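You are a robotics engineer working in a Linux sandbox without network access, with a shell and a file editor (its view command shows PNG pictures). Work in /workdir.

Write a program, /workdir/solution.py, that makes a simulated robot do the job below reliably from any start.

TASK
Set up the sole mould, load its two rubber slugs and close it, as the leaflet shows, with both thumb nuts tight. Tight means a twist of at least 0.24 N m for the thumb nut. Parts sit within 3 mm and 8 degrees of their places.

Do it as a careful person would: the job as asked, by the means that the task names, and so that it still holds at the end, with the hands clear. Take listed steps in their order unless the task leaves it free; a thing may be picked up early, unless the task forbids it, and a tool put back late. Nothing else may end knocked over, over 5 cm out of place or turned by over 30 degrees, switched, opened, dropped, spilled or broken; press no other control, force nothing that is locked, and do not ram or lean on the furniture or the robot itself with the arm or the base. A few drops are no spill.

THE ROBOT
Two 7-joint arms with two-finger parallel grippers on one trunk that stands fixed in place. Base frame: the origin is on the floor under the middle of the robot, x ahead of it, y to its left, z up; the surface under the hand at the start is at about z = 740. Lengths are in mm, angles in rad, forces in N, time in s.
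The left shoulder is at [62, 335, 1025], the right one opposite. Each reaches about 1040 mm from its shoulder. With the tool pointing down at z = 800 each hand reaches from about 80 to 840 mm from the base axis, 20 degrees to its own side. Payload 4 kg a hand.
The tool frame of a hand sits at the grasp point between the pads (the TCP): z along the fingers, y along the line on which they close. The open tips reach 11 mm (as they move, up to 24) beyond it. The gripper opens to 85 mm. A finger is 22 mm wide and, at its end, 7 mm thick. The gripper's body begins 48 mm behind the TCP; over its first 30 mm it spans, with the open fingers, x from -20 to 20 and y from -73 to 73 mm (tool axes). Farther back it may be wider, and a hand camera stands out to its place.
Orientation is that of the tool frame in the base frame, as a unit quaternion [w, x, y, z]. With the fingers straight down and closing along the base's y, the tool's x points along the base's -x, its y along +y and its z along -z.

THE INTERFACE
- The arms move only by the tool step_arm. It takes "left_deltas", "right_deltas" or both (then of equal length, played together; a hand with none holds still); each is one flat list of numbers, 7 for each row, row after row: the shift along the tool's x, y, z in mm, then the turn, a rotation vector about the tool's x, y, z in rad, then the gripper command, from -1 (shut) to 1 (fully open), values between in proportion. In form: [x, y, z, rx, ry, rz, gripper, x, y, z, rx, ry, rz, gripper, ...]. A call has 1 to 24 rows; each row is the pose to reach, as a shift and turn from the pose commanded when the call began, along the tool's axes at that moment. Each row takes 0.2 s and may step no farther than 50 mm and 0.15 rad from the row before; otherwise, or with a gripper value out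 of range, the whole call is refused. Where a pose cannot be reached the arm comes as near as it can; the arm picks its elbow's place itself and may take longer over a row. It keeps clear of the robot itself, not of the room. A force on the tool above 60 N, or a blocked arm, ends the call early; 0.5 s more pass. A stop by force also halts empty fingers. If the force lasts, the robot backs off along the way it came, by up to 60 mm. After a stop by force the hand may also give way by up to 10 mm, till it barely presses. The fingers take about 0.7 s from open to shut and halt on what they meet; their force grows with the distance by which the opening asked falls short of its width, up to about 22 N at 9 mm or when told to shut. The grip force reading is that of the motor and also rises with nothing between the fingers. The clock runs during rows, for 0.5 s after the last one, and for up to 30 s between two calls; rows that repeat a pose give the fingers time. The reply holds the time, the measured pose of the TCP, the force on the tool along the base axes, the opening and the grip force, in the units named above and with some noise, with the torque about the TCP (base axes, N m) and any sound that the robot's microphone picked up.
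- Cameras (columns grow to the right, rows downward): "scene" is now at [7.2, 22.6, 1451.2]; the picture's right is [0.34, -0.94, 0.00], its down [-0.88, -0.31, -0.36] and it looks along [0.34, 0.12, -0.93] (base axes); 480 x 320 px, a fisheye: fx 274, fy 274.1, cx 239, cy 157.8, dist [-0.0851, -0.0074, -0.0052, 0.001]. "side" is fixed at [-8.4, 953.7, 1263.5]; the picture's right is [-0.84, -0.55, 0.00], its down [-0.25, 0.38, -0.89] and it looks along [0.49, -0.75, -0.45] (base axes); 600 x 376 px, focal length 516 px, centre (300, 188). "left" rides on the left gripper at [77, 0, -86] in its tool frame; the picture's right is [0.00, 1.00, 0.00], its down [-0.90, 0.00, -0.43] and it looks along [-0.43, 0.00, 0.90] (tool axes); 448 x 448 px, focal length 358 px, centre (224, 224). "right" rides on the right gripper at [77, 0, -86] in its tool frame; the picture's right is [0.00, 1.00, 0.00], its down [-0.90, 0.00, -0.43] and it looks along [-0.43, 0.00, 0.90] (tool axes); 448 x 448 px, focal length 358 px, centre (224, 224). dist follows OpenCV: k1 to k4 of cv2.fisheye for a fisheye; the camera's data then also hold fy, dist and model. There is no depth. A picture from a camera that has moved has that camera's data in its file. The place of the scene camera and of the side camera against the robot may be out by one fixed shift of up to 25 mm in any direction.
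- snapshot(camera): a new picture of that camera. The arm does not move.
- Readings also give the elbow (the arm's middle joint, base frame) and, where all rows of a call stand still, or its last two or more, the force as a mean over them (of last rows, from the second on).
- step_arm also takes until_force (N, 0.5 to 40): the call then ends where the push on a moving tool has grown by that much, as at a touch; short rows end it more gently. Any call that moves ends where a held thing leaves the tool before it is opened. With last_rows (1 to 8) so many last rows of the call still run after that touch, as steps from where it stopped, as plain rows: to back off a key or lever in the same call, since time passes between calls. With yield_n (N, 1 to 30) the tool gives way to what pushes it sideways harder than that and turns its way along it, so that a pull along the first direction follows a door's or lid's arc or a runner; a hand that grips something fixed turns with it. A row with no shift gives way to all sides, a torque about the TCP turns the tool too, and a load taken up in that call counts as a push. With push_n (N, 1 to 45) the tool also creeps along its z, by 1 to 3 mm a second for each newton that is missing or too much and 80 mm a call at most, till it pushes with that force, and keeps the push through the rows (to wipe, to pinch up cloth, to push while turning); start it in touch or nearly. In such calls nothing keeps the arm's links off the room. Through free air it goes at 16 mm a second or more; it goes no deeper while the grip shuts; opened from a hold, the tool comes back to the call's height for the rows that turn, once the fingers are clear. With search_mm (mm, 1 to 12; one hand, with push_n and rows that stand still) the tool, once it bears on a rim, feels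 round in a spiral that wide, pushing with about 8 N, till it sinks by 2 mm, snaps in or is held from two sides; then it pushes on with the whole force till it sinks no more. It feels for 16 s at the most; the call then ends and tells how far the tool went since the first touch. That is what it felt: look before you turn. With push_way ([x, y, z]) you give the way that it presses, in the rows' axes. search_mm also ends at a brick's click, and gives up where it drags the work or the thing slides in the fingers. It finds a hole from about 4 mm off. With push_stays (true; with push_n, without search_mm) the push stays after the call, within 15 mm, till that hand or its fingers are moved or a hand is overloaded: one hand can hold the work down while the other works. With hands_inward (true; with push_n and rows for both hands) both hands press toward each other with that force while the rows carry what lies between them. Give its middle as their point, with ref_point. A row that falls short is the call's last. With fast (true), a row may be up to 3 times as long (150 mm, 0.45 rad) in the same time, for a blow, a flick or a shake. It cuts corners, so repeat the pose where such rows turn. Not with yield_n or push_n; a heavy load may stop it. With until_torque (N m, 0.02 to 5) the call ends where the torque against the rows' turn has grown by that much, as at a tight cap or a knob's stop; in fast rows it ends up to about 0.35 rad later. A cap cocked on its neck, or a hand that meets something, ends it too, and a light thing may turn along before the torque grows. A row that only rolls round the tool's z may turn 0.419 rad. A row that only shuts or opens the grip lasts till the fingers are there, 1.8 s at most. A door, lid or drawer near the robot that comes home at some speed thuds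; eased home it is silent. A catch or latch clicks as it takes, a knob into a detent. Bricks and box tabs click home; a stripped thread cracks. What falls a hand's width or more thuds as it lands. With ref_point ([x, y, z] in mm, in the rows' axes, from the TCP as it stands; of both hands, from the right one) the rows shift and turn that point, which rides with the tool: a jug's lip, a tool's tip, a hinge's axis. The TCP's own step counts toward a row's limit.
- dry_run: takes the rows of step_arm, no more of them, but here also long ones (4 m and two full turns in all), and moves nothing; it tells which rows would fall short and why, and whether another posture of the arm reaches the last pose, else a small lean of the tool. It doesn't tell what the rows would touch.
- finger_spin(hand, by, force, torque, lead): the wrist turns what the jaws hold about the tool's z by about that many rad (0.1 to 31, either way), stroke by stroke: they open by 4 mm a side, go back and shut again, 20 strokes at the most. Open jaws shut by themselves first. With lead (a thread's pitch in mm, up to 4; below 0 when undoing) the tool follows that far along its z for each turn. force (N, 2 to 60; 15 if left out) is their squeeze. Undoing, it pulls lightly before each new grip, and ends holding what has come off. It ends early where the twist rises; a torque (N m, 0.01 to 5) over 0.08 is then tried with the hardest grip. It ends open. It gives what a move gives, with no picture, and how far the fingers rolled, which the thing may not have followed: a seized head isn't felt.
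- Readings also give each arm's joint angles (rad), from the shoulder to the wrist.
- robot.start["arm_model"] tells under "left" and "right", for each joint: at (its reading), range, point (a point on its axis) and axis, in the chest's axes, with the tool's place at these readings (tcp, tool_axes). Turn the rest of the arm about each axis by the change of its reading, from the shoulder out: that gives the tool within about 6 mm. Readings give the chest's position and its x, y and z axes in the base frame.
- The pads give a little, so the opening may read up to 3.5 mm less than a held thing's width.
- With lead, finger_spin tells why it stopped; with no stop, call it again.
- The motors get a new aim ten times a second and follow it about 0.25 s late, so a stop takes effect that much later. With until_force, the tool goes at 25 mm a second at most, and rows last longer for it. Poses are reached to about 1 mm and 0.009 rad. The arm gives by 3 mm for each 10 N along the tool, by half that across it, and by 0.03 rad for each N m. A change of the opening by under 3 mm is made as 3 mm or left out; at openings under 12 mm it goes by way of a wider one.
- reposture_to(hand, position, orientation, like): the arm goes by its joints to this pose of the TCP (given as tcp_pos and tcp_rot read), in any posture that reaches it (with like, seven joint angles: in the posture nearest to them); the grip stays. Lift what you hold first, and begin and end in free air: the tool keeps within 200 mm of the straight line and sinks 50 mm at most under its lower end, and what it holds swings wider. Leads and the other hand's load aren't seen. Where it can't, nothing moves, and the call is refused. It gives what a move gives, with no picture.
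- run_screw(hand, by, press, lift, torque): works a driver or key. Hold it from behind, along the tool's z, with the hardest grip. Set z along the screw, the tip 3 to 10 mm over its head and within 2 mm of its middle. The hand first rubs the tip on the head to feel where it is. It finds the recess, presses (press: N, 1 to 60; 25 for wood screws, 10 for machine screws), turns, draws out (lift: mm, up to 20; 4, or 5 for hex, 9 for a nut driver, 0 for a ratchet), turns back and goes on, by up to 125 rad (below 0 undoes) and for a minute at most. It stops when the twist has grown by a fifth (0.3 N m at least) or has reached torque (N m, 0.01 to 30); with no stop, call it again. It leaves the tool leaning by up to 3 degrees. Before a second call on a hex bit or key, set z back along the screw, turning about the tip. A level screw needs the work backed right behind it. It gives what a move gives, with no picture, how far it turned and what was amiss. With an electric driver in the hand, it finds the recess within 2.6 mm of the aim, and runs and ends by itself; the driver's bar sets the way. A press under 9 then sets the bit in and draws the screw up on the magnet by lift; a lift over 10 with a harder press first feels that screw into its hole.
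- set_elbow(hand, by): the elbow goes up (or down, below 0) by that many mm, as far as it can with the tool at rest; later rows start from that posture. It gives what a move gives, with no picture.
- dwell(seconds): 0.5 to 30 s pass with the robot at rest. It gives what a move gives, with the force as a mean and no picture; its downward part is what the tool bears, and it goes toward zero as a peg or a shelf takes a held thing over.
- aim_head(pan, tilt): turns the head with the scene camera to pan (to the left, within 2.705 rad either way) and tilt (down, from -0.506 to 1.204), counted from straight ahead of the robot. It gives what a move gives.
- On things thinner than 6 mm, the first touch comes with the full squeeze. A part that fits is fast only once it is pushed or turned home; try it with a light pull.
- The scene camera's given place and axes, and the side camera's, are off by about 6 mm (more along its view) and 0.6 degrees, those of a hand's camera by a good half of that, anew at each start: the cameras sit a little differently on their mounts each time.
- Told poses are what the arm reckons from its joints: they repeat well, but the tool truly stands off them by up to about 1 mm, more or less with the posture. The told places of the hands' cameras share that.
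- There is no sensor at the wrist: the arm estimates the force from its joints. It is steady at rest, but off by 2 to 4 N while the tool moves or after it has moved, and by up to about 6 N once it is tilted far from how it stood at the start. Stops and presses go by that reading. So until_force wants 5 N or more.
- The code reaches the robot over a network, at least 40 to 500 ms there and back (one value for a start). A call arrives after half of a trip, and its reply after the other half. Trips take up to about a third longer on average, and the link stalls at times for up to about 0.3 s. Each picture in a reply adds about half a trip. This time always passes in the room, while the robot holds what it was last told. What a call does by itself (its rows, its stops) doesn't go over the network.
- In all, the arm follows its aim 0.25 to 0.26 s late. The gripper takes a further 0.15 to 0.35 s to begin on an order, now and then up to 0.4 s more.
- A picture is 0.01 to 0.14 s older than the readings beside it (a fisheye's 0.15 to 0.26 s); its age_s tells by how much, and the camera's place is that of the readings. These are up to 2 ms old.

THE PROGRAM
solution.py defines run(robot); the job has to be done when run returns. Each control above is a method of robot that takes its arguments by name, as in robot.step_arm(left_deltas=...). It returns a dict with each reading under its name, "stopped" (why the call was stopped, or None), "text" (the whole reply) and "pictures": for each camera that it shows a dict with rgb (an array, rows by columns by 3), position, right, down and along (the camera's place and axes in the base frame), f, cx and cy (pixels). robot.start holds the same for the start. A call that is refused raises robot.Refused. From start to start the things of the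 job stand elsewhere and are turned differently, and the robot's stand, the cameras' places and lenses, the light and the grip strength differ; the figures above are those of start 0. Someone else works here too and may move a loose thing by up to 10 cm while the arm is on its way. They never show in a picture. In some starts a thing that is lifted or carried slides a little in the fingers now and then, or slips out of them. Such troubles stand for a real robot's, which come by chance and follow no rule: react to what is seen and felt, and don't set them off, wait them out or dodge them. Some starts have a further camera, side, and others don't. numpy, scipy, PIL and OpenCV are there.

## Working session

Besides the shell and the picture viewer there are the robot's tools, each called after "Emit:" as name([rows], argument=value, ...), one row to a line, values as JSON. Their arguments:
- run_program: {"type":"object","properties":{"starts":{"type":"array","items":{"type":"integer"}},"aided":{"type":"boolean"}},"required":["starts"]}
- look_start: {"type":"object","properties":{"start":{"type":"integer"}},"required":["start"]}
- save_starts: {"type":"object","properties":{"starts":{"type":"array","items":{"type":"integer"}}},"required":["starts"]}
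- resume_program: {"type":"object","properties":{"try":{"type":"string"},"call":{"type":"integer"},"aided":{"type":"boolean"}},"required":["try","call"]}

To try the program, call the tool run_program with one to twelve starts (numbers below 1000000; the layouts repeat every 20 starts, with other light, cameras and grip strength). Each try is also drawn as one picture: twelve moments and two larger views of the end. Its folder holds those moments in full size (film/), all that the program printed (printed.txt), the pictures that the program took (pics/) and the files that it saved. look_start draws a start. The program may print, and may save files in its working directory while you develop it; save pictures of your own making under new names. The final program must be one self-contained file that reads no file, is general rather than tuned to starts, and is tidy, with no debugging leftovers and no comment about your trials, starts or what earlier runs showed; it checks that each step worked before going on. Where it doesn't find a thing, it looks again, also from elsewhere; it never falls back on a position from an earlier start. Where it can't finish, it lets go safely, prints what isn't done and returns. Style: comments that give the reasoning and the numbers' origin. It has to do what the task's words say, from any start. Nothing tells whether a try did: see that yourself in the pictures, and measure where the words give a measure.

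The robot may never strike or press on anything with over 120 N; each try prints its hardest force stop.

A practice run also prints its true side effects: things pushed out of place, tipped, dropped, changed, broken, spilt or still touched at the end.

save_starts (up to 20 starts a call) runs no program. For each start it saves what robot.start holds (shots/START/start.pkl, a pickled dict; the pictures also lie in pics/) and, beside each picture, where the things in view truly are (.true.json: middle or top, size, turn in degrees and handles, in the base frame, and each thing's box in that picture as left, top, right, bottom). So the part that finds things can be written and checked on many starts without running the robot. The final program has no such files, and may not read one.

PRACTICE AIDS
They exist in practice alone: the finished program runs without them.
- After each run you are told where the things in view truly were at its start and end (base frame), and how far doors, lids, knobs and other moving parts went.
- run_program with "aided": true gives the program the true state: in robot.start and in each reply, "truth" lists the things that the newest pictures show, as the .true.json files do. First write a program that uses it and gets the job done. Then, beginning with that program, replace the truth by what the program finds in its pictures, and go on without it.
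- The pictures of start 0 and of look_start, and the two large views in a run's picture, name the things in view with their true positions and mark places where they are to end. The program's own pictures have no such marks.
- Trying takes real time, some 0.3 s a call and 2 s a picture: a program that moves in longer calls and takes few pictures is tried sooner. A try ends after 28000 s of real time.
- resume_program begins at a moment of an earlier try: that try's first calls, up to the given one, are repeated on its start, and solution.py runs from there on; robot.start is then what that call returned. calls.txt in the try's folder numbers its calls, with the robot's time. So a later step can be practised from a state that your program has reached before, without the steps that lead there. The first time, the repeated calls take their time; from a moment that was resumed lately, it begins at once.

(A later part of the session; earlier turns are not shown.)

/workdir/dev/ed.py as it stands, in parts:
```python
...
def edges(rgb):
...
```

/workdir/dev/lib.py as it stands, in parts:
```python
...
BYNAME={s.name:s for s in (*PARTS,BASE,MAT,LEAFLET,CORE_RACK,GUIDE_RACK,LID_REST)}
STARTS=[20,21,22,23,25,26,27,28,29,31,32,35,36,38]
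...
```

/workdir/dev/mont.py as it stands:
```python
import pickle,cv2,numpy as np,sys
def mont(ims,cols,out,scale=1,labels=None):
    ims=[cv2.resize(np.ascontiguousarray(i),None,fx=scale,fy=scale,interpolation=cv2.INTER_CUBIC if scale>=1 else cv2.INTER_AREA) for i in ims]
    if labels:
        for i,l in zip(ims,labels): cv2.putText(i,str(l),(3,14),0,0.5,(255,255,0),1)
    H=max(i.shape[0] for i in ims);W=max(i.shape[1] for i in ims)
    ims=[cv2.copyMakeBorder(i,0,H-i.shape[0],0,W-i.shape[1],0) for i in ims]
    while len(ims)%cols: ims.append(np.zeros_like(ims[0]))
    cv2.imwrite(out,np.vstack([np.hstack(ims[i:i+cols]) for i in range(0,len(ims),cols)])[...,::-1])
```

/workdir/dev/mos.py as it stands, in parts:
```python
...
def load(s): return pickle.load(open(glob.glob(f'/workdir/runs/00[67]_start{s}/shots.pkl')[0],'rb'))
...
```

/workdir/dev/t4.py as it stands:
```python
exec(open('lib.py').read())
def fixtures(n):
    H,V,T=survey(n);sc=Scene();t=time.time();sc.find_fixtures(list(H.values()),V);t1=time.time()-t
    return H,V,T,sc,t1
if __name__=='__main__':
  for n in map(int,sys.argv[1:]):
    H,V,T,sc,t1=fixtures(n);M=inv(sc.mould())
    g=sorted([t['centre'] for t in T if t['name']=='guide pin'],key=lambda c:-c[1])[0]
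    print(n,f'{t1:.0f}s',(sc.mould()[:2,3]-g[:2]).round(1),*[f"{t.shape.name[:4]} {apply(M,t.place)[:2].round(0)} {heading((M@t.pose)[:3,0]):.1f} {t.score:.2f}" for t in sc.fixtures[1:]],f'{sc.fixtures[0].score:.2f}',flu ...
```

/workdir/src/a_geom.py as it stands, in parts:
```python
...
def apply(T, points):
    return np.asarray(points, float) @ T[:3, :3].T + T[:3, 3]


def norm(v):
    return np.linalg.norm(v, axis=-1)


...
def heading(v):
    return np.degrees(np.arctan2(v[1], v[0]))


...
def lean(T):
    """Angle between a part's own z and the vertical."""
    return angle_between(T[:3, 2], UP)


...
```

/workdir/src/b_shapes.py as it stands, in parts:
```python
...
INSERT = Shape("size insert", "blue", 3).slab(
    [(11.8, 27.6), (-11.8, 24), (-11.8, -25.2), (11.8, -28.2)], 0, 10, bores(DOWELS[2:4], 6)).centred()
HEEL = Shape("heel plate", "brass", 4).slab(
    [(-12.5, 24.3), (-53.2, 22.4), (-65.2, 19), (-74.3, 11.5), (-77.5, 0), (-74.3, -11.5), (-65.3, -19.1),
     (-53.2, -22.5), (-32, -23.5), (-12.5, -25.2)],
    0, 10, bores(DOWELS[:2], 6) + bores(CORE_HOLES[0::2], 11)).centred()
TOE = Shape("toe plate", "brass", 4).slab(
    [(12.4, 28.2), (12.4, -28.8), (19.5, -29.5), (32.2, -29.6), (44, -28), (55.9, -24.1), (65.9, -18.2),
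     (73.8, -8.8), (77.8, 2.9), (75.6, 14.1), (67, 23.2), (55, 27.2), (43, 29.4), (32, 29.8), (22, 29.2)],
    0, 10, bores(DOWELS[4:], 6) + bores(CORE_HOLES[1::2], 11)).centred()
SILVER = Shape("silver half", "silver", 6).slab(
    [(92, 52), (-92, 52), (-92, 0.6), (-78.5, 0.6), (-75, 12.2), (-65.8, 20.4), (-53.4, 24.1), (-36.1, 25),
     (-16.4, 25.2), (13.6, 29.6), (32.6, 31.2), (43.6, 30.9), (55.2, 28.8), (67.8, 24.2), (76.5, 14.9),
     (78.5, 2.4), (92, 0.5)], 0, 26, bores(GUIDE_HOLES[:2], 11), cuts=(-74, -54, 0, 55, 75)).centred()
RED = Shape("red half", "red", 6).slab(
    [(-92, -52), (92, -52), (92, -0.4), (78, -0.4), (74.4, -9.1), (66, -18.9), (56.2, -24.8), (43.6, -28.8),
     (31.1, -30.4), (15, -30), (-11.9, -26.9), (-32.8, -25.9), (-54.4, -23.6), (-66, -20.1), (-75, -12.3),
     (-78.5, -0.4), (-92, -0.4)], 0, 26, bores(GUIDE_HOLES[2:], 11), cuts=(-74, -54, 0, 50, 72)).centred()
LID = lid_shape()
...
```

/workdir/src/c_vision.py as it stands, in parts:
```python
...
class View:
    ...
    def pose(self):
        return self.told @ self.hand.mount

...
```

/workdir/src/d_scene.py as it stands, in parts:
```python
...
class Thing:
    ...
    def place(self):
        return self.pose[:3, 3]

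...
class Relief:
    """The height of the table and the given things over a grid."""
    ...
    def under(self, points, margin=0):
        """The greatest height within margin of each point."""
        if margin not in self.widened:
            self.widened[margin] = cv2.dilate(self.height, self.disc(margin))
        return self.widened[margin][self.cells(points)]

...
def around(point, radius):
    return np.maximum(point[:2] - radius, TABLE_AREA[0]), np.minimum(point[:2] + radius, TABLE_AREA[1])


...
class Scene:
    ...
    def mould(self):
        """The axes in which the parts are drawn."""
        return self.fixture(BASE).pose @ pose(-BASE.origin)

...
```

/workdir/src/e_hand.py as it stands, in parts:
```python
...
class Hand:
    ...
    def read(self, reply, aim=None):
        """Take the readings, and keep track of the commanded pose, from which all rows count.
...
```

```bash
cd /workdir && cat src/e_hand.py dev/e7.py dev/lib.py
```

```text
# ----------------------------------------------------------------------------
# The arms
# ----------------------------------------------------------------------------
UPPER_ARM, FOREARM, HAND_LENGTH = 421.0, 314.4, 309.4  # between the joints of arm_model
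ROW_TURN = 7.0  # 24 such rows stay under half a turn, where a rotation vector would wrap


def surface(solids, step):
    points = []
    for solid in solids:
        spans = zip(solid.corners.min(0), solid.corners.max(0))
        grid = np.array(list(itertools.product(*[np.linspace(a, b, int((b - a) / step) + 2) for a, b in spans])))
        depth = -(grid @ solid.planes[:, :3].T + solid.planes[:, 3]).max(1)
        points += [solid.corners, grid[(depth > -0.1) & (depth < step / 3)]]
    return np.vstack(points)


# Palm, motor housing, camera and wrist in tool axes, measured in pictures of the hand.
BODY = surface([block((-20, 20), (-25, 25), (-79, -47)), block((-53, 40), (-38, 38), (-127, -79)),
                block((40, 99), (-16, 16), (-127, -79)), block((-50, 80), (-50, 50), (-360, -127))], 25)


@functools.lru_cache(None)
def finger_points(width):
    solids = finger_solids(width)
    return np.vstack([surface(solids[0::3] + solids[1::3], 7), surface(solids[2::3], 14)])


def headroom(relief, poses, width, margin):
    """Least height of the hand over all that is within margin of it, for each pose."""
    return np.minimum(relief.headroom(poses, finger_points(round(width)), margin),
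                      relief.headroom(poses, BODY, margin + 9) - 5)


def straight(start, end, step):
    distance, angle = gap(start, end)
    n = int(max(distance / step, angle / ROW_TURN)) + 1
    return [blend(start, end, (i + 1) / n) for i in range(n)]


def flight(start, end, via, extra_turn):
    """Poses from start to end, turning evenly about the vertical; at a via point the fingers hang down."""
    places = np.array([start[:3, 3], *via, end[:3, 3]])
    leans = np.array([swing(-UP, start[:3, 2]), *[np.zeros(3) for _ in via], swing(-UP, end[:3, 2])])
    upright = spin(-leans[0]) @ start[:3, :3]
    yaw = wrap(heading(spin(-leans[-1]) @ end[:3, 0]) - heading(upright[:, 0])) + extra_turn
    rows = np.maximum(norm(np.diff(places, axis=0)) / 35, norm(np.diff(leans, axis=0)) / 4) + 0.01
    knots = np.r_[0, np.cumsum(rows)] / rows.sum()
    fastest = abs(yaw) + (norm(np.diff(leans, axis=0)) / np.diff(knots)).max()
    s = np.linspace(0, 1, int(max(rows.sum(), fastest / ROW_TURN)) + 2)
    places, leans = [np.transpose([np.interp(s, knots, column) for column in a.T]) for a in (places, leans)]
    poses = np.tile(np.eye(4), (len(s), 1, 1))
    poses[:, :3, 3], poses[:, :3, :3] = places, spin(leans) @ spin(np.outer(s * yaw, UP)) @ upright
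    return poses


class Hand:
    def __init__(self, robot, side):
        self.robot, self.side = robot, side
        sign = 1 if side == "left" else -1
        self.shoulder = np.add(robot.start["chest position"], (62, 335 * sign, 0))
        self.park = pose((300, 580 * sign, 1020)) @ turn(z=-90) @ DOWN  # beyond the other hand's reach
        self.mount, self.gains = np.eye(4), np.ones(3, np.float32)
        self.opening = 85.0
        self.load = None  # the thing in the fingers, with its pose in tool axes
        self.read(robot.start)

    def read(self, reply, aim=None):
        """Take the readings, and keep track of the commanded pose, from which all rows count.

        After an early end it is only known to be near the measured one. Joint
        friction scatters single readings by 0.5 mm, so later ones are averaged in.
        """
        def reading(name):
            return np.array(reply[f"{self.side}_{name}"], float)

        self.pose = pose(reading("tcp_pos"), Rotation.from_quat(np.roll(reading("tcp_rot"), -1)).as_matrix())
        self.width, self.force, self.elbow = float(reading("gripper_width")), reading("contact_force"), reading("elbow")
        self.readings = 0 if aim is None else self.readings + 1
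        self.aim = self.pose if aim is None else blend(aim, self.pose, max(1 / self.readings, 0.2))

    def posture(self, poses):
        """With the elbow up: its place, the wrist's distance, and the angles of the last three joints."""
        x, z = poses[..., :3, 0], poses[..., :3, 2]
        wrist = poses[..., :3, 3] - HAND_LENGTH * z - self.shoulder
        out, d = unit(wrist), np.clip(norm(wrist), 110, 735)[..., None]
        along = (UPPER_ARM ** 2 - FOREARM ** 2 + d ** 2) / (2 * d)
        elbow = along * out + np.sqrt(UPPER_ARM ** 2 - along ** 2) * unit(UP - out * out[..., 2:])
        forearm = unit(wrist - elbow)
        hinge = np.cross(forearm, z)
        return (elbow + self.shoulder, norm(wrist), angle_between(hinge, np.cross(UP, out)),
                angle_between(forearm, z), angle_between(np.cross(z, hinge), x))

    def strain(self, poses):
        """0 for an easy pose, 1 near the arm's limits.

        The elbow's range allows 245 to 735 mm from shoulder to wrist; the wrist
        bends by 117 degrees and rolls by 175, and is singular when straight.
        """
        _, distance, twist, bend, roll = self.posture(poses)
        return np.max([(distance - 640) / 80, (330 - distance) / 70, (twist - 50) / 40, (bend - 95) / 17,
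                       (35 - bend) / 20, (roll - 110) / 42, 0 * roll], axis=0)

    def play(self, poses, **options):
        """Run through poses, one to a row. Returns False if the arm did not get to the last."""
        for i in range(0, len(poses), 24):
            some = np.array(poses[i:i + 24])
            moves = inv(self.aim) @ some
            rows = np.c_[moves[:, :3, 3], np.radians(rotvec(moves[:, :3, :3])), [self.opening / 42.5 - 1] * len(some)]
            reply = self.robot.step_arm(**{f"{self.side}_deltas": rows.ravel().tolist()}, **options)
            early = reply["stopped"] or "push_n" in options or any("reach" in key for key in reply)
            self.read(reply, None if early else some[-1])
            if self.load and self.width < 3:
                raise Dropped(f"the {self.load.shape.name} left the fingers")
            if early:
                return False
        return True

    def move(self, goal, step=15):
        """A short straight move through free air."""
        for _ in range(3):
            self.play(straight(self.aim, goal, step) + [goal])
            distance, angle = gap(self.pose, goal)
            if distance < 0.9 and angle < 0.6:
                return
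            self.aim, self.readings = self.pose, 1
        if distance > 3 or angle > 2:
            raise Trouble(f"the {self.side} arm does not get to its pose")

    def feel(self, goal, force):
        """Go slowly to goal; True if something was met on the way. Short rows end it gently."""
        return not self.play(straight(self.aim, goal, 2.5), until_force=force)

    def grip(self, opening):
        self.opening = min(opening, 85.0)
        self.play([self.aim])

    def route(self, start, end, relief, load):
        """Poses that go up, across and down, no higher than needed; None if the arm cannot follow any.

        A load is carried low, so that a slip does no harm, but 40 mm up, which
        clears all but the tallest parts wherever they may have been put.
        Empty fingers stay above those too.
        """
        limit = max(1.1, *(self.strain(np.array([start, end])) + 0.1))
        middle = (start[:3, 3] + end[:3, 3]) / 2
        detours = [[middle + (x, y, 0)] for x in (0, -120, 120, -240) for y in (0, -120, 120)]
        found = []
        for via in [[]] + detours:
            for extra_turn in (0, 360, -360):
                poses = flight(start, end, via, extra_turn)
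                if self.posture(poses)[-1].max() > 110 + 42 * limit + 10:
                    continue
                if load:
                    points = apply(load.pose, load.shape.edges[::2, :3])
                    lift = np.maximum(14 - np.minimum(relief.headroom(poses, points, 21), headroom(relief, poses, self.width, 21)),
                                      TABLE + 40 - (poses[:, 2, :3] @ points.T + poses[:, 2, 3:]).min(1))
                else:
                    lift = np.maximum(20 - headroom(relief, poses, self.width, 21), TABLE + 100 - poses[:, 2, 3])
                apart = abs(np.subtract.outer(*[np.arange(len(poses))] * 2))
                poses[:, 2, 3] = (poses[:, 2, 3] + np.maximum(lift, 0) - 15 * np.maximum(apart - 1, 0)).max(1)
                if self.strain(poses).max() < limit:
                    found.append((len(poses) + lift.max() / 5, poses))
            if found and not via and lift.max() < 130:
                break
        if not found:
            return None
        poses = min(found, key=lambda entry: entry[0])[1]
        # The arm follows a row late; a repeated pose keeps it from cutting the corners.
        return straight(start, poses[0], 30) + list(poses) + [poses[-1]] + straight(poses[-1], end, 25) + [end]

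    def travel(self, goal, relief):
        for _ in range(3):
            poses = self.route(self.aim, goal, relief, self.load)
            if poses is None:
                break
            arrived = self.play(poses)
            # The arm lets its elbow drift, and then meets limits that it need not.
            if norm(self.posture(self.pose)[0] - self.elbow) > 70:
                self.read(self.robot.set_elbow(hand=self.side, by=200), self.aim if arrived else None)
            if arrived:
                distance, angle = gap(self.pose, goal)
                return self.move(goal) if distance > 0.9 or angle > 0.6 else None
        raise Trouble(f"the {self.side} arm finds no way")

    def picture(self):
        return self.robot.snapshot(camera=self.side)["pictures"][self.side]

    def view(self):
        return View(self.picture(), self)

    def viewpoint(self, point, height, relief, sides):
        """The cost and the pose of the best look at a point from that height.

        Sides are the headings in which the camera should best stand off the hand.
        """
        centred = DOWN @ shift(0.477 * height - 77, 0, 86 - height)  # the camera looks 25.5 degrees aslant
        yaws, leans = np.array(list(itertools.product(range(0, 360, 15), (0, -13, 13, -26, 26)))).T
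        poses = np.array([pose(point) @ turn(z=yaw + 180) @ turn(y=lean) @ centred for yaw, lean in zip(yaws, leans)])
        cramped = np.maximum(20 - headroom(relief, poses, self.width, 21), 0)
        poses[:, 2, 3] += cramped
        sight = point + np.linspace(0.15, 1, 18)[:, None, None] * (poses[:, :3] @ (77, 0, -86, 1) - point)
        hidden = (relief.under(sight, 6) > sight[..., 2] + 5).any(0)
        strain = self.strain(poses)
        costs = (abs(wrap(np.subtract.outer(yaws, sides))).min(1) / 50 + abs(leans) / 26 + (leans < 0) * 0.3
                 + cramped / 30 + 3 * hidden + np.where(strain < 1, strain, np.inf))
        return costs.min(), poses[costs.argmin()]
import pickle
def run(robot):
    np.set_printoptions(suppress=True,linewidth=200,precision=2)
    L,R=hands=[Hand(robot,'left'),Hand(robot,'right')];shots=[];views=[]
    def snap(h,tag):
        o=robot.snapshot(camera=h.side);p=o['pictures'][h.side];shots.append((tag,h.side,p,h.pose.copy(),h.width,o.get('truth')));return View(p,h)
    flat=Relief([])
    for h in hands: h.read(robot.set_elbow(hand=h.side,by=200))
    rows=[(300,1070,12),(480,1070,12),(600,1090,-10)]
    for h,o,cols in((L,R,(200,410,620)),(R,L,(-40,-290))):
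        o.travel(o.park,flat)
        for k,y in enumerate(cols):
            for x,z,pt in (rows if k%2==0 else rows[::-1]):
                if y>500 and x>550:x=560
                az=heading((x+77,y)-h.shoulder[:2]);yaw=min(0,az-40)
                T=pose((x,y,z))@turn(z=yaw)@turn(y=pt)@DOWN@shift(-77,0,86)
                try: h.travel(T,flat)
                except Trouble as e: print(e,x,y,h.strain(T))
                views.append(snap(h,'survey'))
        h.gains=colour_gains([v.image for v in views if v.hand is h])
    sc=Scene();sc.find_fixtures(hands,views);rel=Relief(sc.things())
    for h,o,pt,ht in((R,L,(sc.fixtures[1].place+sc.fixtures[2].place)/2,250),(L,R,sc.fixtures[0].place+(0,0,-18),250)):
        o.travel(o.park,rel)
        az=heading(pt-h.shoulder)
        for s in (135,45,-45,-135):
            c,T=h.viewpoint(pt,ht,rel,[az+s]);h.travel(T,rel);views.append(snap(h,'calib'))
    truth={(t['name'],tuple(t['centre'])) for x in shots for t in x[5] or []};done=set()
    calibrate(hands,views,sc.fixtures[:3])
    rel=Relief(sc.things()+[Thing(LID,pose(c)@turn(z=90)) for n,c in truth if 'lid' in n])
    cand=sorted(truth);RANDOM2=np.random.default_rng(int(abs(sc.fixtures[0].place[0])*1000));RANDOM2.shuffle(cand)
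    for n,c in cand:
        if n in done or len(done)>=3: continue
        c=np.array(c,float);ht=270 if 'lid' in n else 220 if 'half' in n else 160
        if L.viewpoint(c,ht,rel,[0])[0]>1.5+3.6: continue
        if norm(c[:2]-L.shoulder[:2])>660: continue
        done.add(n);az=heading(c-L.shoulder)
        for s in (60,-60):
            L.travel(L.viewpoint(c,ht,rel,[az+s])[1],rel);snap(L,'close '+n)
    pickle.dump(shots,open('shots.pkl','wb'))
import glob,pickle,time,sys
sys.path.insert(0,'/workdir/dev')
for f in sorted(glob.glob('/workdir/src/*.py')): exec(compile(open(f).read(),f,'exec'))
from mont import mont
np.set_printoptions(suppress=True,linewidth=200,precision=2)
class FakeHand:
    def __init__(s,side): s.side=side;s.mount=np.eye(4);s.gains=np.ones(3,np.float32);s.width=85
def quatpose(p,q): return pose(p,Rotation.from_quat(np.roll(q,-1)).as_matrix())
def survey(n):
    S=pickle.load(open(glob.glob(f'/workdir/runs/00[67]_start{n}/shots.pkl')[0],'rb'))
    H={k:FakeHand(k) for k in('left','right')};V=[];T={}
    for k in H: H[k].gains=colour_gains([x[1]['rgb'] for x in S if x[0]==k])
    for x in S:
        H[x[0]].pose=quatpose(x[2],x[3]);V.append(View(x[1],H[x[0]]))
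        for t in x[5] or []: T[(t['name'],tuple(t['centre']))]=t
    return H,V,list(T.values())
def overlay(view,items,s=1,gamma=0.8):
    im=cv2.resize((255*(view.image/255.)**gamma).astype(np.uint8),None,fx=s,fy=s,interpolation=cv2.INTER_CUBIC)
    for shape,T in items:
        seen,d,miss,P,_=view.match(unhidden(shape,T,view),T[None]);uv=view.pixels(P)[0][0]
        for p,k,dd in zip(uv,seen[0],d[0]):
            if k: cv2.circle(im,tuple(np.round((p+.5)*s-.5).astype(int)),0 if s<2 else 1,(255,0,255) if dd>1.2 else (0,255,255),-1)
    return im
def crop(view,items,centre,r,out=300,gamma=0.8):
    c=apply(inv(view.pose),centre);uv=view.pixels(c[None])[0][0];rp=r*view.f/c[2];s=out/(2*rp)
    A=np.array([[s,0,out/2-s*uv[0]],[0,s,out/2-s*uv[1]]]);im=cv2.warpAffine((255*(view.image/255.)**gamma).astype(np.uint8),A,(out,out),flags=cv2.INTER_CUBIC)
    for shape,T in items:
        seen,d,miss,P,_=view.match(unhidden(shape,T,view),T[None]);q=view.pixels(P)[0][0]*s+A[:,2]
        for p,k,dd in zip(q,seen[0],d[0]):
            if k: cv2.circle(im,tuple(np.round(p).astype(int)),1,(255,0,255) if dd>1.2 else (0,255,255),-1)
    return im
def survey2(n,run='01[01]'):
    S=pickle.load(open(glob.glob(f'/workdir/runs/{run}_start{n}/shots.pkl')[0],'rb'))
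    H={k:FakeHand(k) for k in('left','right')};V=[];T={}
    for k in H: H[k].gains=colour_gains([x[2]['rgb'] for x in S if x[1]==k and x[0]=='survey'])
    for x in S:
        H[x[1]].pose=x[3];H[x[1]].width=x[4];V.append(View(x[2],H[x[1]]));V[-1].tag=x[0]
        for t in x[5] or []: T[(t['name'],tuple(t['centre']))]=t
    return H,V,list(T.values())
NM={'core pin':CORE_PIN,'guide pin':GUIDE_PIN,'heel tread plate':HEEL,'toe tread plate':TOE,'size insert':INSERT,'rubber slug':SLUG,'red cavity half':RED,'silver cavity half':SILVER,'mould lid':LID,'clamp collar':COLLAR,'thumb nut':NUT}
BYNAME={s.name:s for s in (*PARTS,BASE,MAT,LEAFLET,CORE_RACK,GUIDE_RACK,LID_REST)}
STARTS=[20,21,22,23,25,26,27,28,29,31,32,35,36,38]
def cal(n,fresh=False):
    import os
    H,V,T=survey2(n);sc=Scene();f=f'/workdir/dev/cal{n}.pkl'
    if os.path.exists(f) and not fresh:
        F,M,sc.rim=pickle.load(open(f,'rb'));sc.fixtures=[Thing(BYNAME[a],b,c) for a,b,c in F]
        for k in H: H[k].mount=M[k]
    else:
        sc.find_fixtures(list(H.values()),[v for v in V if v.tag=='survey'])
        W=[v for v in V if v.tag in('survey','calib')];sc.draw(W,[sc.fixtures[-1]]);calibrate(list(H.values()),W,sc.fixtures[:3])
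        for t in sc.fixtures[3:]:
            if t.shape is not LID_REST: t.pose,*r=refine(t.shape,best_views(W,t,8),t.pose,FLAT,scale=2.5);t.score=score(*r)
        pickle.dump(([(t.shape.name,t.pose,t.score) for t in sc.fixtures],{k:h.mount for k,h in H.items()},sc.rim),open(f,'wb'))
    for v in V: v.clear()
    return H,V,T,sc
```

```bash
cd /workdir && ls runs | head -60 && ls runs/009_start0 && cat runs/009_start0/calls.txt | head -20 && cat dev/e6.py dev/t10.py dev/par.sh
```

```text
002_start1
003_start0
004_start0
005_start0
006_start1
006_start10
006_start2
006_start3
006_start4
006_start5
006_start6
006_start7
006_start8
006_start9
007_start0
007_start11
007_start12
007_start13
007_start14
007_start15
007_start16
007_start17
007_start18
007_start19
008_start0
009_start0
010_start20
010_start29
011_start21
011_start22
011_start23
011_start25
011_start26
011_start27
011_start28
011_start31
011_start32
011_start35
011_start36
011_start38
calls.txt
film
film.png
pics
printed.txt
shots.pkl
solution.py
1 3.9 s step_arm
2 5.6 s step_arm
3 7.4 s step_arm
4 10.4 s step_arm
5 11.7 s set_elbow
6 12.7 s step_arm
7 12.7 s snapshot
8 14.1 s step_arm
9 15.3 s step_arm
10 16.5 s step_arm
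11 16.5 s snapshot
12 17.5 s step_arm
13 19.5 s step_arm
14 20.8 s set_elbow
15 22.0 s step_arm
16 22.1 s snapshot
17 24.0 s step_arm
18 24.1 s snapshot
19 29.6 s step_arm
20 30.8 s step_arm
import pickle
BASE=pose((490.5,220,764))@turn(z=-90)
def run(robot):
    np.set_printoptions(suppress=True,linewidth=200,precision=1)
    L=Arm(robot,'left');R=Arm(robot,'right');shots=[]
    def snap(tag,A=L): shots.append((tag,A.side,A.snap(),A.T.copy(),A.width));pickle.dump(shots,open('shots.pkl','wb'))
    R.travel(pose((300,-550,1000))@turn(z=-90)@DOWN)
    def move(name,P,Q,gx,gy,gyaw,w,tipz,op,clear,off=(0,0),mode='search',release=True):
        G=shift(gx,gy,tipz+tip(w))@turn(z=gyaw)@DOWN
        L.grip(w+op);L.travel(raised(P@G,45),900);snap(name+' above');L.line(P@G,step=15,hold=1);L.grip(0);L.st(name+' grip')
        L.line(raised(P@G,30),step=15);snap(name+' lifted');L.st(' lifted')
        Q=shift(*off)@Q
        L.travel(raised(Q@G,clear),920);snap(name+' hover');L.st(' hover');print('   err',L.T[:3,3]-raised(Q@G,clear)[:3,3])
        L.line(raised(Q@G,-3),step=2.5,until_force=8);L.st(' down');print('   left',L.T[:3,3]-(Q@G)[:3,3])
        if L.T[2,3]-(Q@G)[2,3]>1.5:
            snap(name+' blocked')
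            o=L.send([L.aim]*2,push_n=12,**({'search_mm':4} if mode=='search' else {}));print(o['text'][:600] if name=='guide' and off[0]==2.5 else [(k,v) for k,v in o.items() if not k.startswith(('left','right','chest','head','text','truth'))]);L.st(' search');print('   left',L.T[:3,3]-(Q@G)[:3,3])
        if release:
            L.grip(w+8);L.line(raised(L.aim,60));snap(name+' done')
    for p,h,off,mode in (((575,26,749),(-74,40),(2.5,0),'search'),((575,-38,749),(-74,-40),(0,1.2),'push'),((575,-102,749),(74,40),(0,0),'search'),((575,-166,749),(74,-40),(0,0),'search')):
        move('guide',pose(p)@turn(z=-90),BASE@shift(*h,-16),0,0,0,10,42,16,24,off,mode)
    move('silver',pose((412,496,749))@turn(z=-89)@shift(0,-26.2),BASE,0,39.8,0,24.5,13,16,48)
    move('red',pose((328,447,749))@turn(z=-90)@shift(0,26.2),BASE,0,-40.2,0,24,13,16,48)
    move('lid',pose((525,498,756))@turn(z=-89),BASE@shift(z=26),0,0,0,14,28,20,40)
    move('collar',pose((268.6,-58.7,740))@turn(z=-90),BASE@shift(-106,0,34),0,0,0,24,2,16,32)
    move('nut',pose((296.3,282.5,740))@turn(z=-90),BASE@shift(-106,0,44),0,0,0,30,5,16,22,mode='push',release=False)
    snap('nut on')
    for k in range(5):
        o=robot.finger_spin(hand='left',by=20.0,force=15,torque=0.32,lead=1.5);L.read(o);L.aim=L.T.copy();L.st('spin');print(L.q,[(k,v) for k,v in o.items() if not k.startswith(('left','right','chest','head','text','truth'))]);snap('spun')
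        if k==0: print(o['text'])
    L.opening=50;L.line(raised(L.aim,80));snap('end')
exec(open('lib.py').read())
def report(n,sc,T,log):
    out=[];used=set()
    for t in T:
        sh=NM[t['name']]
        if sh is GUIDE_PIN: continue
        c=[x for x in log if x.shape is sh and norm(x.place-t['centre'])<20]
        if not c: out.append(f"MISS {sh.name}{np.round(t['centre'])}");continue
        x=max(c,key=lambda x:x.score);used|={id(y) for y in c};d=x.place-t['centre'];tl=lean(x.pose);tl=min(tl,180-tl)
        dy=wrap(heading(x.pose[:3,0])-t['yaw']) if sh.repeats else 0
        if sh is LID: dy=wrap(2*dy)/2
        if x.score<0.55 or norm(d)>3 or abs(tl-t['tilt'])>6 or abs(dy)>3: out.append(f"{sh.name[:6]} s{x.score:.2f} d{d.round(0)} t{tl:.0f}/{t['tilt']} y{dy:.0f}")
    for sh in (NUT,COLLAR):
        c=[x for x in sc.loose if x.shape is sh]
        if len(c)!=2 or min(x.score for x in c)<.65 or max(lean(x.pose) for x in c)>5: out.append(sh.name[-3:]+' '+','.join(f"{x.score:.2f}t{lean(x.pose):.0f}" for x in c))
    out+=[f"FALSE {x.shape.name[:6]}{x.place.round(0)} {x.score:.2f}" for x in log if id(x) not in used and x.shape not in(NUT,COLLAR) and x.score>0.5]
    return ' | '.join(out)
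if __name__=='__main__':
  for n in map(int,sys.argv[1:]):
    H,V,T,sc=cal(n);V=[v for v in V if v.tag in('survey','calib')];log=[];t=time.time();sc.loose=sc.racked_pins();sc.discover(V,[s for s in PARTS if s is not GUIDE_PIN],log=log)
    print(n,f'{time.time()-t:.0f}s',report(n,sc,T,log)[:420],flush=True)
    pickle.dump([(t.shape.name,t.pose,t.score) for t in sc.loose],open(f'loose{n}.pkl','wb'))
export OMP_NUM_THREADS=1 OPENBLAS_NUM_THREADS=1
(python3 $1 20 21 22 23 25 26 27 > o1.txt 2>&1 & python3 $1 28 29 31 32 35 36 38 > o2.txt 2>&1; wait); cat o1.txt o2.txt
```

View /workdir/start0/pics/000_scene.png

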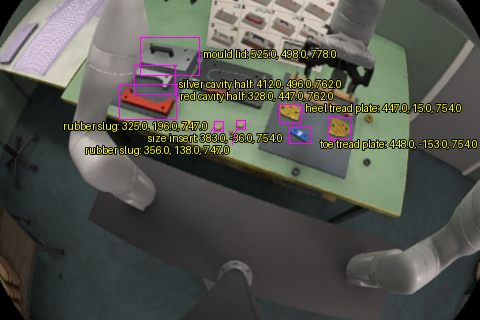

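```bash
cd /workdir/dev && cat t8.py && ls *.png *.pkl | head -80; ls ../runs/011_start21 ../runs/011_start21/pics | head -30; cat ../runs/011_start21/printed.txt | head
```

```text
exec(open('t4.py').read().split("if __name__")[0])
def topview(V,sc,items,step=1.5,z=749):
    g=np.dstack(np.meshgrid(np.arange(860,160,-step),np.arange(800,-520,-step),indexing='ij'));P=np.insert(g,2,z,axis=2)
    best=np.zeros(g.shape[:2]);im=np.zeros((*g.shape[:2],3),np.uint8)
    for v in V:
        v.clear();l=apply(inv(v.pose),P);ex,wh,seen=v.pixels(l);w=seen*((v.pose[2,3]-z)/norm(l))**2/norm(l)
        s=cv2.remap(np.clip(v.image*v.hand.gains,0,255).astype(np.uint8),ex[...,0].astype(np.float32),ex[...,1].astype(np.float32),cv2.INTER_LINEAR);m=w>best;im[m]=s[m];best[m]=w[m]
    im=np.ascontiguousarray(im)
    for t in items:
        for p in apply(t.pose,t.shape.edges[::2,:3]):
            if p[2]<790: cv2.circle(im,(int((800-p[1])/step),int((860-p[0])/step)),0,(255,0,255),-1)
    return im
if __name__=='__main__':
  ims=[]
  for n in map(int,sys.argv[1:]):
    H,V,T,sc,t1=fixtures(n);ims.append(topview(V,sc,sc.fixtures))
  mont(ims,2,'o.png',labels=sys.argv[1:])
c20.png
c29.png
cal20.pkl
cal21.pkl
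cal22.pkl
cal23.pkl
cal25.pkl
cal26.pkl
cal27.pkl
cal28.pkl
cal29.pkl
cal31.pkl
cal32.pkl
cal35.pkl
cal36.pkl
cal38.pkl
col.pkl
loose20.pkl
loose21.pkl
loose22.pkl
loose23.pkl
loose25.pkl
loose26.pkl
loose27.pkl
loose28.pkl
loose29.pkl
loose31.pkl
loose32.pkl
loose35.pkl
loose36.pkl
loose38.pkl
o.png
scene0.pkl
scene1.pkl
scene10.pkl
scene11.pkl
scene12.pkl
scene13.pkl
scene14.pkl
scene15.pkl
scene16.pkl
scene17.pkl
scene18.pkl
scene19.pkl
scene2.pkl
scene3.pkl
scene4.pkl
scene5.pkl
scene6.pkl
scene7.pkl
scene8.pkl
scene9.pkl
../runs/011_start21:
calls.txt
film
film.png
pics
printed.txt
shots.pkl
solution.py

../runs/011_start21/pics:
000_left.json
000_left.png
000_right.json
000_right.png
000_scene.json
000_scene.png
000_side.json
000_side.png
011_left.json
011_left.png
016_left.json
016_left.png
018_left.json
018_left.png
021_left.json
021_left.png
024_left.json
024_left.png
028_left.json
028_left.png
```

View /workdir/runs/009_start0/film.png

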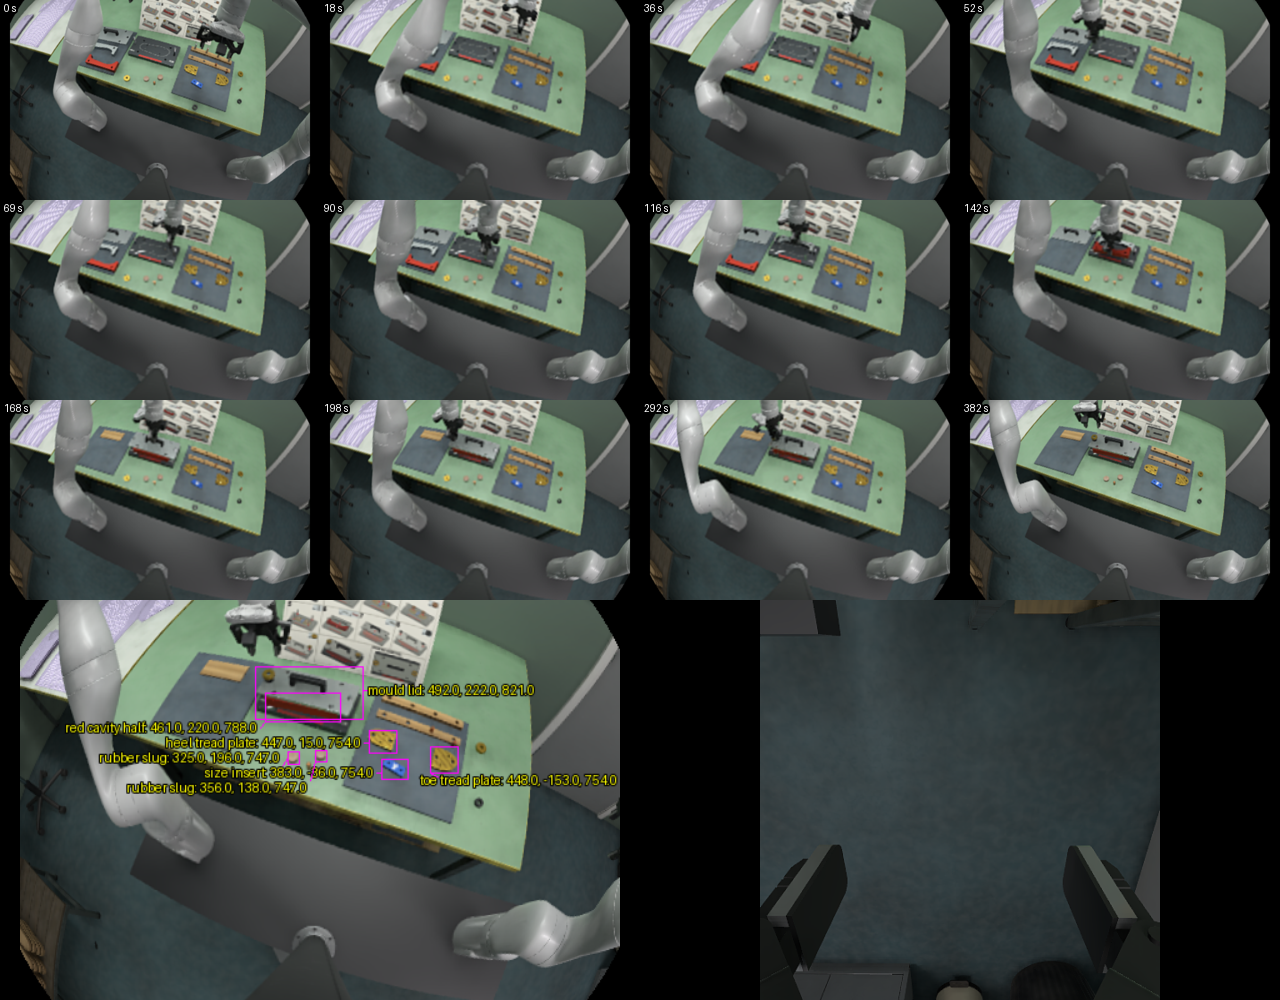

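```bash
cd /workdir && cut -c1-260 runs/009_start0/printed.txt | head -120 | grep -v "^left_\|^right_\|^chest\|^head" | head -90
```

```text
elbow [ 281.    91.9 1292. ] [ 292.2  121.  1305.9] [ 322.  178. 1316.] (np.float64(0.17320508075691482), np.float64(0.1985081808125672)) 11.7
guide grip 15.3 [575.2  26.5 814.8] F [-1.2  0.1 -0.1] M [-0.  -0.3  0.1] w 9.9 21.2  []
 lifted 16.5 [574.8  25.9 845.2] F [-0.5 -1.  -2.6] M [ 0.1 -0.2 -0.1] w 9.9 22.1  []
elbow [ 263.   251.  1384.9] [ 262.9  284.  1390. ] [ 266.  317. 1393.] (np.float64(0.31622776601680197), np.float64(0.08098342045850174)) 20.8
 hover 22.0 [532.7 294.4 838.3] F [-2.5 -0.8 -0.5] M [ 0.2 -0.4 -0. ] w 9.9 21.7  []
   err [-0.3  0.4  0. ]
 down 24.0 [533.3 294.3 829.7] F [-2.3 -0.8  0.3] M [ 0.1 -0.3  0. ] w 9.9 21.6 stopped in row 7 (left hand): the force on the tool changed by as much []
   left [ 0.3  0.3 15.4]
time_s: 29.6
 search 29.6 [529.1 295.9 810.7] F [-0.7 -0.7  0.7] M [ 0.1 -0.2  0.1] w 9.9 21.6 stopped in row 2 (left hand): it sank and bears again, or is held from []
   left [-3.9  1.9 -3.6]
guide grip 41.8 [574.3 -38.4 815.7] F [-1.6 -1.9  1.1] M [ 0.3 -0.3 -0. ] w 9.9 21.7  []
 lifted 42.7 [574.8 -38.4 845.5] F [-2.7  0.5 -1.8] M [-0.1 -0.6  0. ] w 9.9 21.7  []
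 hover 47.3 [450.3 295.6 838.3] F [-0.3 -1.5 -0.8] M [ 0.2 -0.1  0.1] w 0.0 18.1  []
   err [-0.2  0.4  0. ]
 down 50.2 [450.5 295.2 811.6] F [-1.1  0.2  0.3] M [-0.1 -0.1  0.1] w 0.0 18.4  []
   left [ 0.   0.  -2.7]
guide grip 61.2 [ 574.6 -102.6  815.1] F [-1.1 -0.1 -0.4] M [-0.1 -0.3  0. ] w 9.9 21.9  []
 lifted 62.4 [ 575.  -102.1  845.4] F [-1.5 -0.1 -1.4] M [-0.1 -0.3 -0.1] w 9.9 21.7  []
 hover 66.6 [530.3 146.2 838. ] F [-2.4 -0.4 -2. ] M [ 0.  -0.4 -0.1] w 9.9 21.8  []
   err [-0.2  0.2 -0.3]
 down 69.4 [530.2 145.8 814.1] F [-3.2 -0.4  4.6] M [ 0.1 -0.3  0.1] w 9.9 21.5  []
   left [-0.3 -0.2 -0.2]
guide grip 80.8 [ 574.8 -166.3  815.1] F [-1.3 -0.8  0. ] M [ 0.  -0.2 -0.1] w 9.9 22.0  []
 lifted 81.8 [ 574.6 -165.9  844.8] F [-2.1 -0.7 -2.2] M [ 0.  -0.5 -0. ] w 9.9 21.6  []
SHORT ['row 2 (row 2: joint 4 at its end (1 is at the shoulder); short by 13.0 mm and 0.0 rad)']
elbow [ 193.8  202.  1403.1] [ 203.9  226.  1406.1] [ 218.  259. 1409.] (np.float64(0.282842712474623), np.float64(0.30322585045874023)) 88.8
 hover 89.9 [449.7 145.9 838. ] F [-2.1  0.2 -1. ] M [-0.1 -0.4 -0. ] w 9.9 21.6  []
   err [-0.8 -0.1 -0.3]
 down 92.8 [450.3 145.6 814.1] F [-2.1 -0.9  6.1] M [ 0.1 -0.2  0.1] w 9.9 21.7  []
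   left [-0.2 -0.4 -0.2]
silver grip 104.6 [424.8 496.1 786. ] F [-3.1 -0.4 -0.9] M [ 0.  -0.1 -0. ] w 26.5 21.7  []
 lifted 105.5 [426.1 496.4 815.9] F [-2.2 -1.8 -5.3] M [ 0.3 -0.3 -0.2] w 26.5 21.8  []
 hover 111.3 [530.6 219.5 849. ] F [-2.   0.4 -5.2] M [-0.1 -0.4 -0.1] w 26.5 21.9  []
   err [ 0.3 -0.5  0. ]
 down 116.8 [530.  220.4 801.2] F [-5.3  0.4  3. ] M [ 0.1 -0.2  0.2] w 26.5 22.5  []
   left [-0.3  0.4  0.2]
red grip 131.4 [313.3 447.2 786.1] F [-1.8  1.6 -1.8] M [-0.2 -0.3  0. ] w 25.3 21.8  []
 lifted 132.3 [312.4 446.8 816.4] F [-1.2 -0.2 -4.7] M [-0.  -0.2 -0.1] w 25.3 22.0  []
 hover 138.4 [449.7 220.4 848.6] F [-1.5 -0.4 -3.7] M [ 0.  -0.2 -0.1] w 25.3 21.6  []
   err [-0.6  0.4 -0.4]
 down 142.1 [449.5 220.9 819.1] F [-0.5 -0.2 -2.1] M [ 0.  -0.1  0. ] w 25.3 21.6 stopped in row 15 (left hand): the force on the tool changed by as muc []
   left [-0.8  0.9 18.1]
[('stopped', 'stopped in row 2 (left hand): it sank and bears again, or is held from two sides; the commanded pose is now the measured one'), ('time_s', 146.7), ('the left tool went since the first touch', [-3.4, -2.3, -9.2]), ('stopped in row 2 (left hand)', 
 search 146.7 [446.6 218.5 809.9] F [-2.3 -1.7 -2.6] M [-0.  -0.3  0. ] w 25.3 21.8 stopped in row 2 (left hand): it sank and bears again, or is held from []
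   left [-3.7 -1.5  8.9]
lid grip 157.9 [524.8 498.7 808. ] F [-2.6 -0.5 -0.6] M [ 0.1 -0.1  0.1] w 16.1 22.0  []
 lifted 159.0 [525.3 498.3 838.4] F [-0.4 -0.9 -7. ] M [ 0.1 -0.1 -0.1] w 16.1 21.8  []
 hover 164.4 [491.3 219.7 882.3] F [-1.3 -0.7 -6.4] M [ 0.  -0.4  0. ] w 16.1 22.1  []
   err [ 0.8 -0.3  0. ]
 down 168.0 [491.2 219.2 853.2] F [-2.5 -0.4 -3.3] M [ 0.1 -0.3  0. ] w 16.1 21.9 stopped in row 15 (left hand): the force on the tool changed by as muc []
   left [ 0.7 -0.8 10.9]
[('stopped', 'stopped in row 2 (left hand): it sank and bears again, or is held from two sides; the commanded pose is now the measured one'), ('time_s', 177.8), ('the left tool went since the first touch', [-0.2, 0.0, -3.9]), ('stopped in row 2 (left hand)', '
 search 177.8 [491.5 219.7 848.8] F [-1.5 -1.7 -2.1] M [ 0.2 -0.3  0.1] w 16.1 22.2 stopped in row 2 (left hand): it sank and bears again, or is held from []
   left [ 1.  -0.3  6.5]
collar grip 187.7 [268.6 -58.4 766.1] F [-2.3 -0.5  0.1] M [-0.1 -0.4 -0. ] w 23.2 21.5  []
 lifted 188.7 [268.4 -57.9 796.3] F [-1.3 -0.9 -0.1] M [ 0.1 -0.3 -0.1] w 23.2 21.7  []
 hover 195.1 [490.5 325.9 856.6] F [-1.   0.1  0.4] M [-0.1 -0.3 -0.1] w 23.2 22.0  []
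   err [ 0.  -0.1  0.6]
 down 198.3 [490.2 325.6 833.2] F [-2.9 -1.1  1.2] M [ 0.1 -0.6  0. ] w 23.7 21.9 stopped in row 13 (left hand): the force on the tool changed by as muc []
   left [-0.3 -0.4  9.2]
[('stopped', 'stopped in row 2 (left hand): it sank and bears again, or is held from two sides; the commanded pose is now the measured one'), ('time_s', 207.5), ('the left tool went since the first touch', [-1.2, 0.5, -1.3]), ('stopped in row 2 (left hand)', '
 search 207.5 [489.2 326.  831.1] F [ 0.  -0.5  1.4] M [ 0.1 -0.2 -0.1] w 23.2 21.6 stopped in row 2 (left hand): it sank and bears again, or is held from []
   left [-1.3  0.   7.1]
nut grip 217.6 [295.2 281.8 768.5] F [-3.2 -0.1  0.7] M [-0.1 -0.5  0.1] w 31.3 21.7  []
 lifted 218.5 [295.6 281.8 798.4] F [-1.2 -1.3 -2.3] M [ 0.  -0.3 -0.1] w 31.3 21.7  []
elbow [ 235.   271.  1403.1] [ 231.9  318.1 1409. ] [ 233.  332. 1410.] (np.float64(1.0816653826392326), np.float64(0.2292174268283033)) 222.9
 hover 224.1 [490.  326.1 858.2] F [-1.4 -0.7  0.4] M [ 0.1 -0.3  0.1] w 31.3 21.3  []
   err [-0.5  0.1 -0.4]
 down 226.5 [489.8 324.6 845.6] F [-1.3 -1.7 -0.5] M [-0.3 -0.3 -0. ] w 30.8 21.7 stopped in row 8 (left hand): the force on the tool changed by as much []
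   left [-0.7 -1.4  9. ]
[('stopped', None), ('time_s', 227.5), ('pictures', {})]
 search 227.5 [489.9 324.6 845.5] F [-6.2 -1.9 12.1] M [-0.2 -0.2 -0. ] w 30.8 21.5  []
   left [-0.6 -1.4  8.9]
spin 292.3 [489.5 326.4 841.3] F [-2.  -1.3  0. ] M [ 0.1 -0.4 -0.1] w 47.6 0.2  []
[-0.6  0.8 -1.   1.8  0.8  1.   2.9] [('stopped', None), ('time_s', 292.3), ('fingers rolled', 14.661), ('strokes', 7), ('pictures', {})]
time_s: 292.3
fingers rolled: 14.661
strokes: 7
spin 335.1 [489.6 326.3 839.5] F [-1.8 -0.9 -0.6] M [ 0.2 -0.3 -0.1] w 47.6 0.0 the twist at the wrist rose to the torque asked for []
[-0.2  0.6 -0.2  1.9  0.2  0.7  0.5] [('stopped', 'the twist at the wrist rose to the torque asked for'), ('time_s', 335.1), ('fingers rolled', 4.136), ('strokes', 4), ('pictures', {})]
spin 349.6 [489.7 326.2 839.4] F [-2.1 -1.   0. ] M [ 0.1 -0.4 -0.1] w 47.6 0.2 the twist at the wrist rose to the torque asked for []
[-0.3  0.6 -0.4  1.9  0.3  0.8  1. ] [('stopped', 'the twist at the wrist rose to the torque asked for'), ('time_s', 349.6), ('fingers rolled', 0.401), ('strokes', 2), ('pictures', {})]
```

```bash
cd /workdir/dev && cat > t15.py <<'E'
exec(open('lib.py').read())
def scene(n):
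    sc=Scene();F,M,sc.rim=pickle.load(open(f'cal{n}.pkl','rb'));sc.fixtures=[Thing(BYNAME[a],b,c) for a,b,c in F]
    sc.loose=[Thing(BYNAME[a],b,c) for a,b,c in pickle.load(open(f'loose{n}.pkl','rb'))];return sc
if __name__=='__main__':
  for n in STARTS:
    sc=scene(n);o=[]
    for t in sc.loose:
        if t.shape in(LID,SILVER,RED,TOE,HEEL,INSERT):
            P=apply(t.pose,t.shape.edges[:,:3]);P=P[P[:,2]>t.place[2]]
            for u in sc.loose:
                if u is not t and norm(u.place-t.place)<250:
                    k=(Relief([u],around(t.place,150),1.5).under(P)>P[:,2]+1).sum()
                    if k: o.append(f'{u.shape.name} over {t.shape.name} {k}')
    print(n,sc.mould()[:3,3].round(),[(t.shape.name[:3],*t.place[:2].round().astype(int).tolist(),int(heading(t.pose[:,0])),int(lean(t.pose))) for t in sc.loose if t.shape in(LID,SILVER,RED)],o)
E
python3 t15.py
```

```text
20 [488. 221. 764.] [('sil', 410, 497, -88, 0), ('lid', 523, 499, 91, 0), ('red', 327, 448, -89, 0)] ['collar over lid 4']
21 [491. 269. 764.] [('lid', 559, 554, 88, 0), ('sil', 446, 556, -91, 0), ('red', 368, 603, 96, 0)] []
22 [442. 220. 764.] [('lid', 496, 586, 92, 6), ('sil', 363, 512, -92, 0), ('red', 275, 407, -99, 0)] []
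23 [489.  71. 764.] [('sil', 407, 356, -91, 0), ('lid', 554, 431, 64, 6), ('red', 322, 358, -91, 0)] []
25 [442.  70. 764.] [('lid', 490, 360, 89, 0), ('sil', 378, 360, -89, 0), ('red', 275, 317, 79, 2)] []
26 [488. 271. 764.] [('sil', 437, 560, -86, 0), ('lid', 587, 612, 90, 12), ('red', 355, 539, -86, 7)] ['collar over lid 4']
27 [540. 169. 764.] [('sil', 467, 489, 84, 0), ('lid', 647, 502, 178, 6), ('red', 344, 532, -87, 17)] ['collar over lid 6']
28 [441. 121. 764.] [('lid', 477, 395, 88, 0), ('sil', 365, 399, -91, 0), ('red', 279, 401, -91, 0)] []
29 [491. 220. 764.] [('lid', 537, 590, 99, 6), ('sil', 425, 510, -90, 4), ('red', 325, 412, 81, 0)] []
31 [539. 170. 764.] [('sil', 463, 455, -88, 0), ('lid', 628, 531, 121, 8), ('red', 362, 313, -89, 5)] []
32 [541. 270. 764.] [('lid', 654, 616, 89, 11), ('sil', 471, 514, -113, 0), ('red', 366, 503, -92, 6)] []
35 [489. 169. 764.] [('sil', 452, 448, -87, 0), ('lid', 555, 528, 93, 6), ('red', 338, 384, 78, 0)] ['collar over lid 7']
36 [488. 219. 764.] [('lid', 537, 510, 90, 0), ('sil', 424, 509, -89, 0), ('red', 339, 510, -89, 2)] []
38 [441. 219. 764.] [('lid', 495, 531, 82, 0), ('sil', 371, 494, 94, 3), ('red', 270, 559, 94, 0)] []
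```

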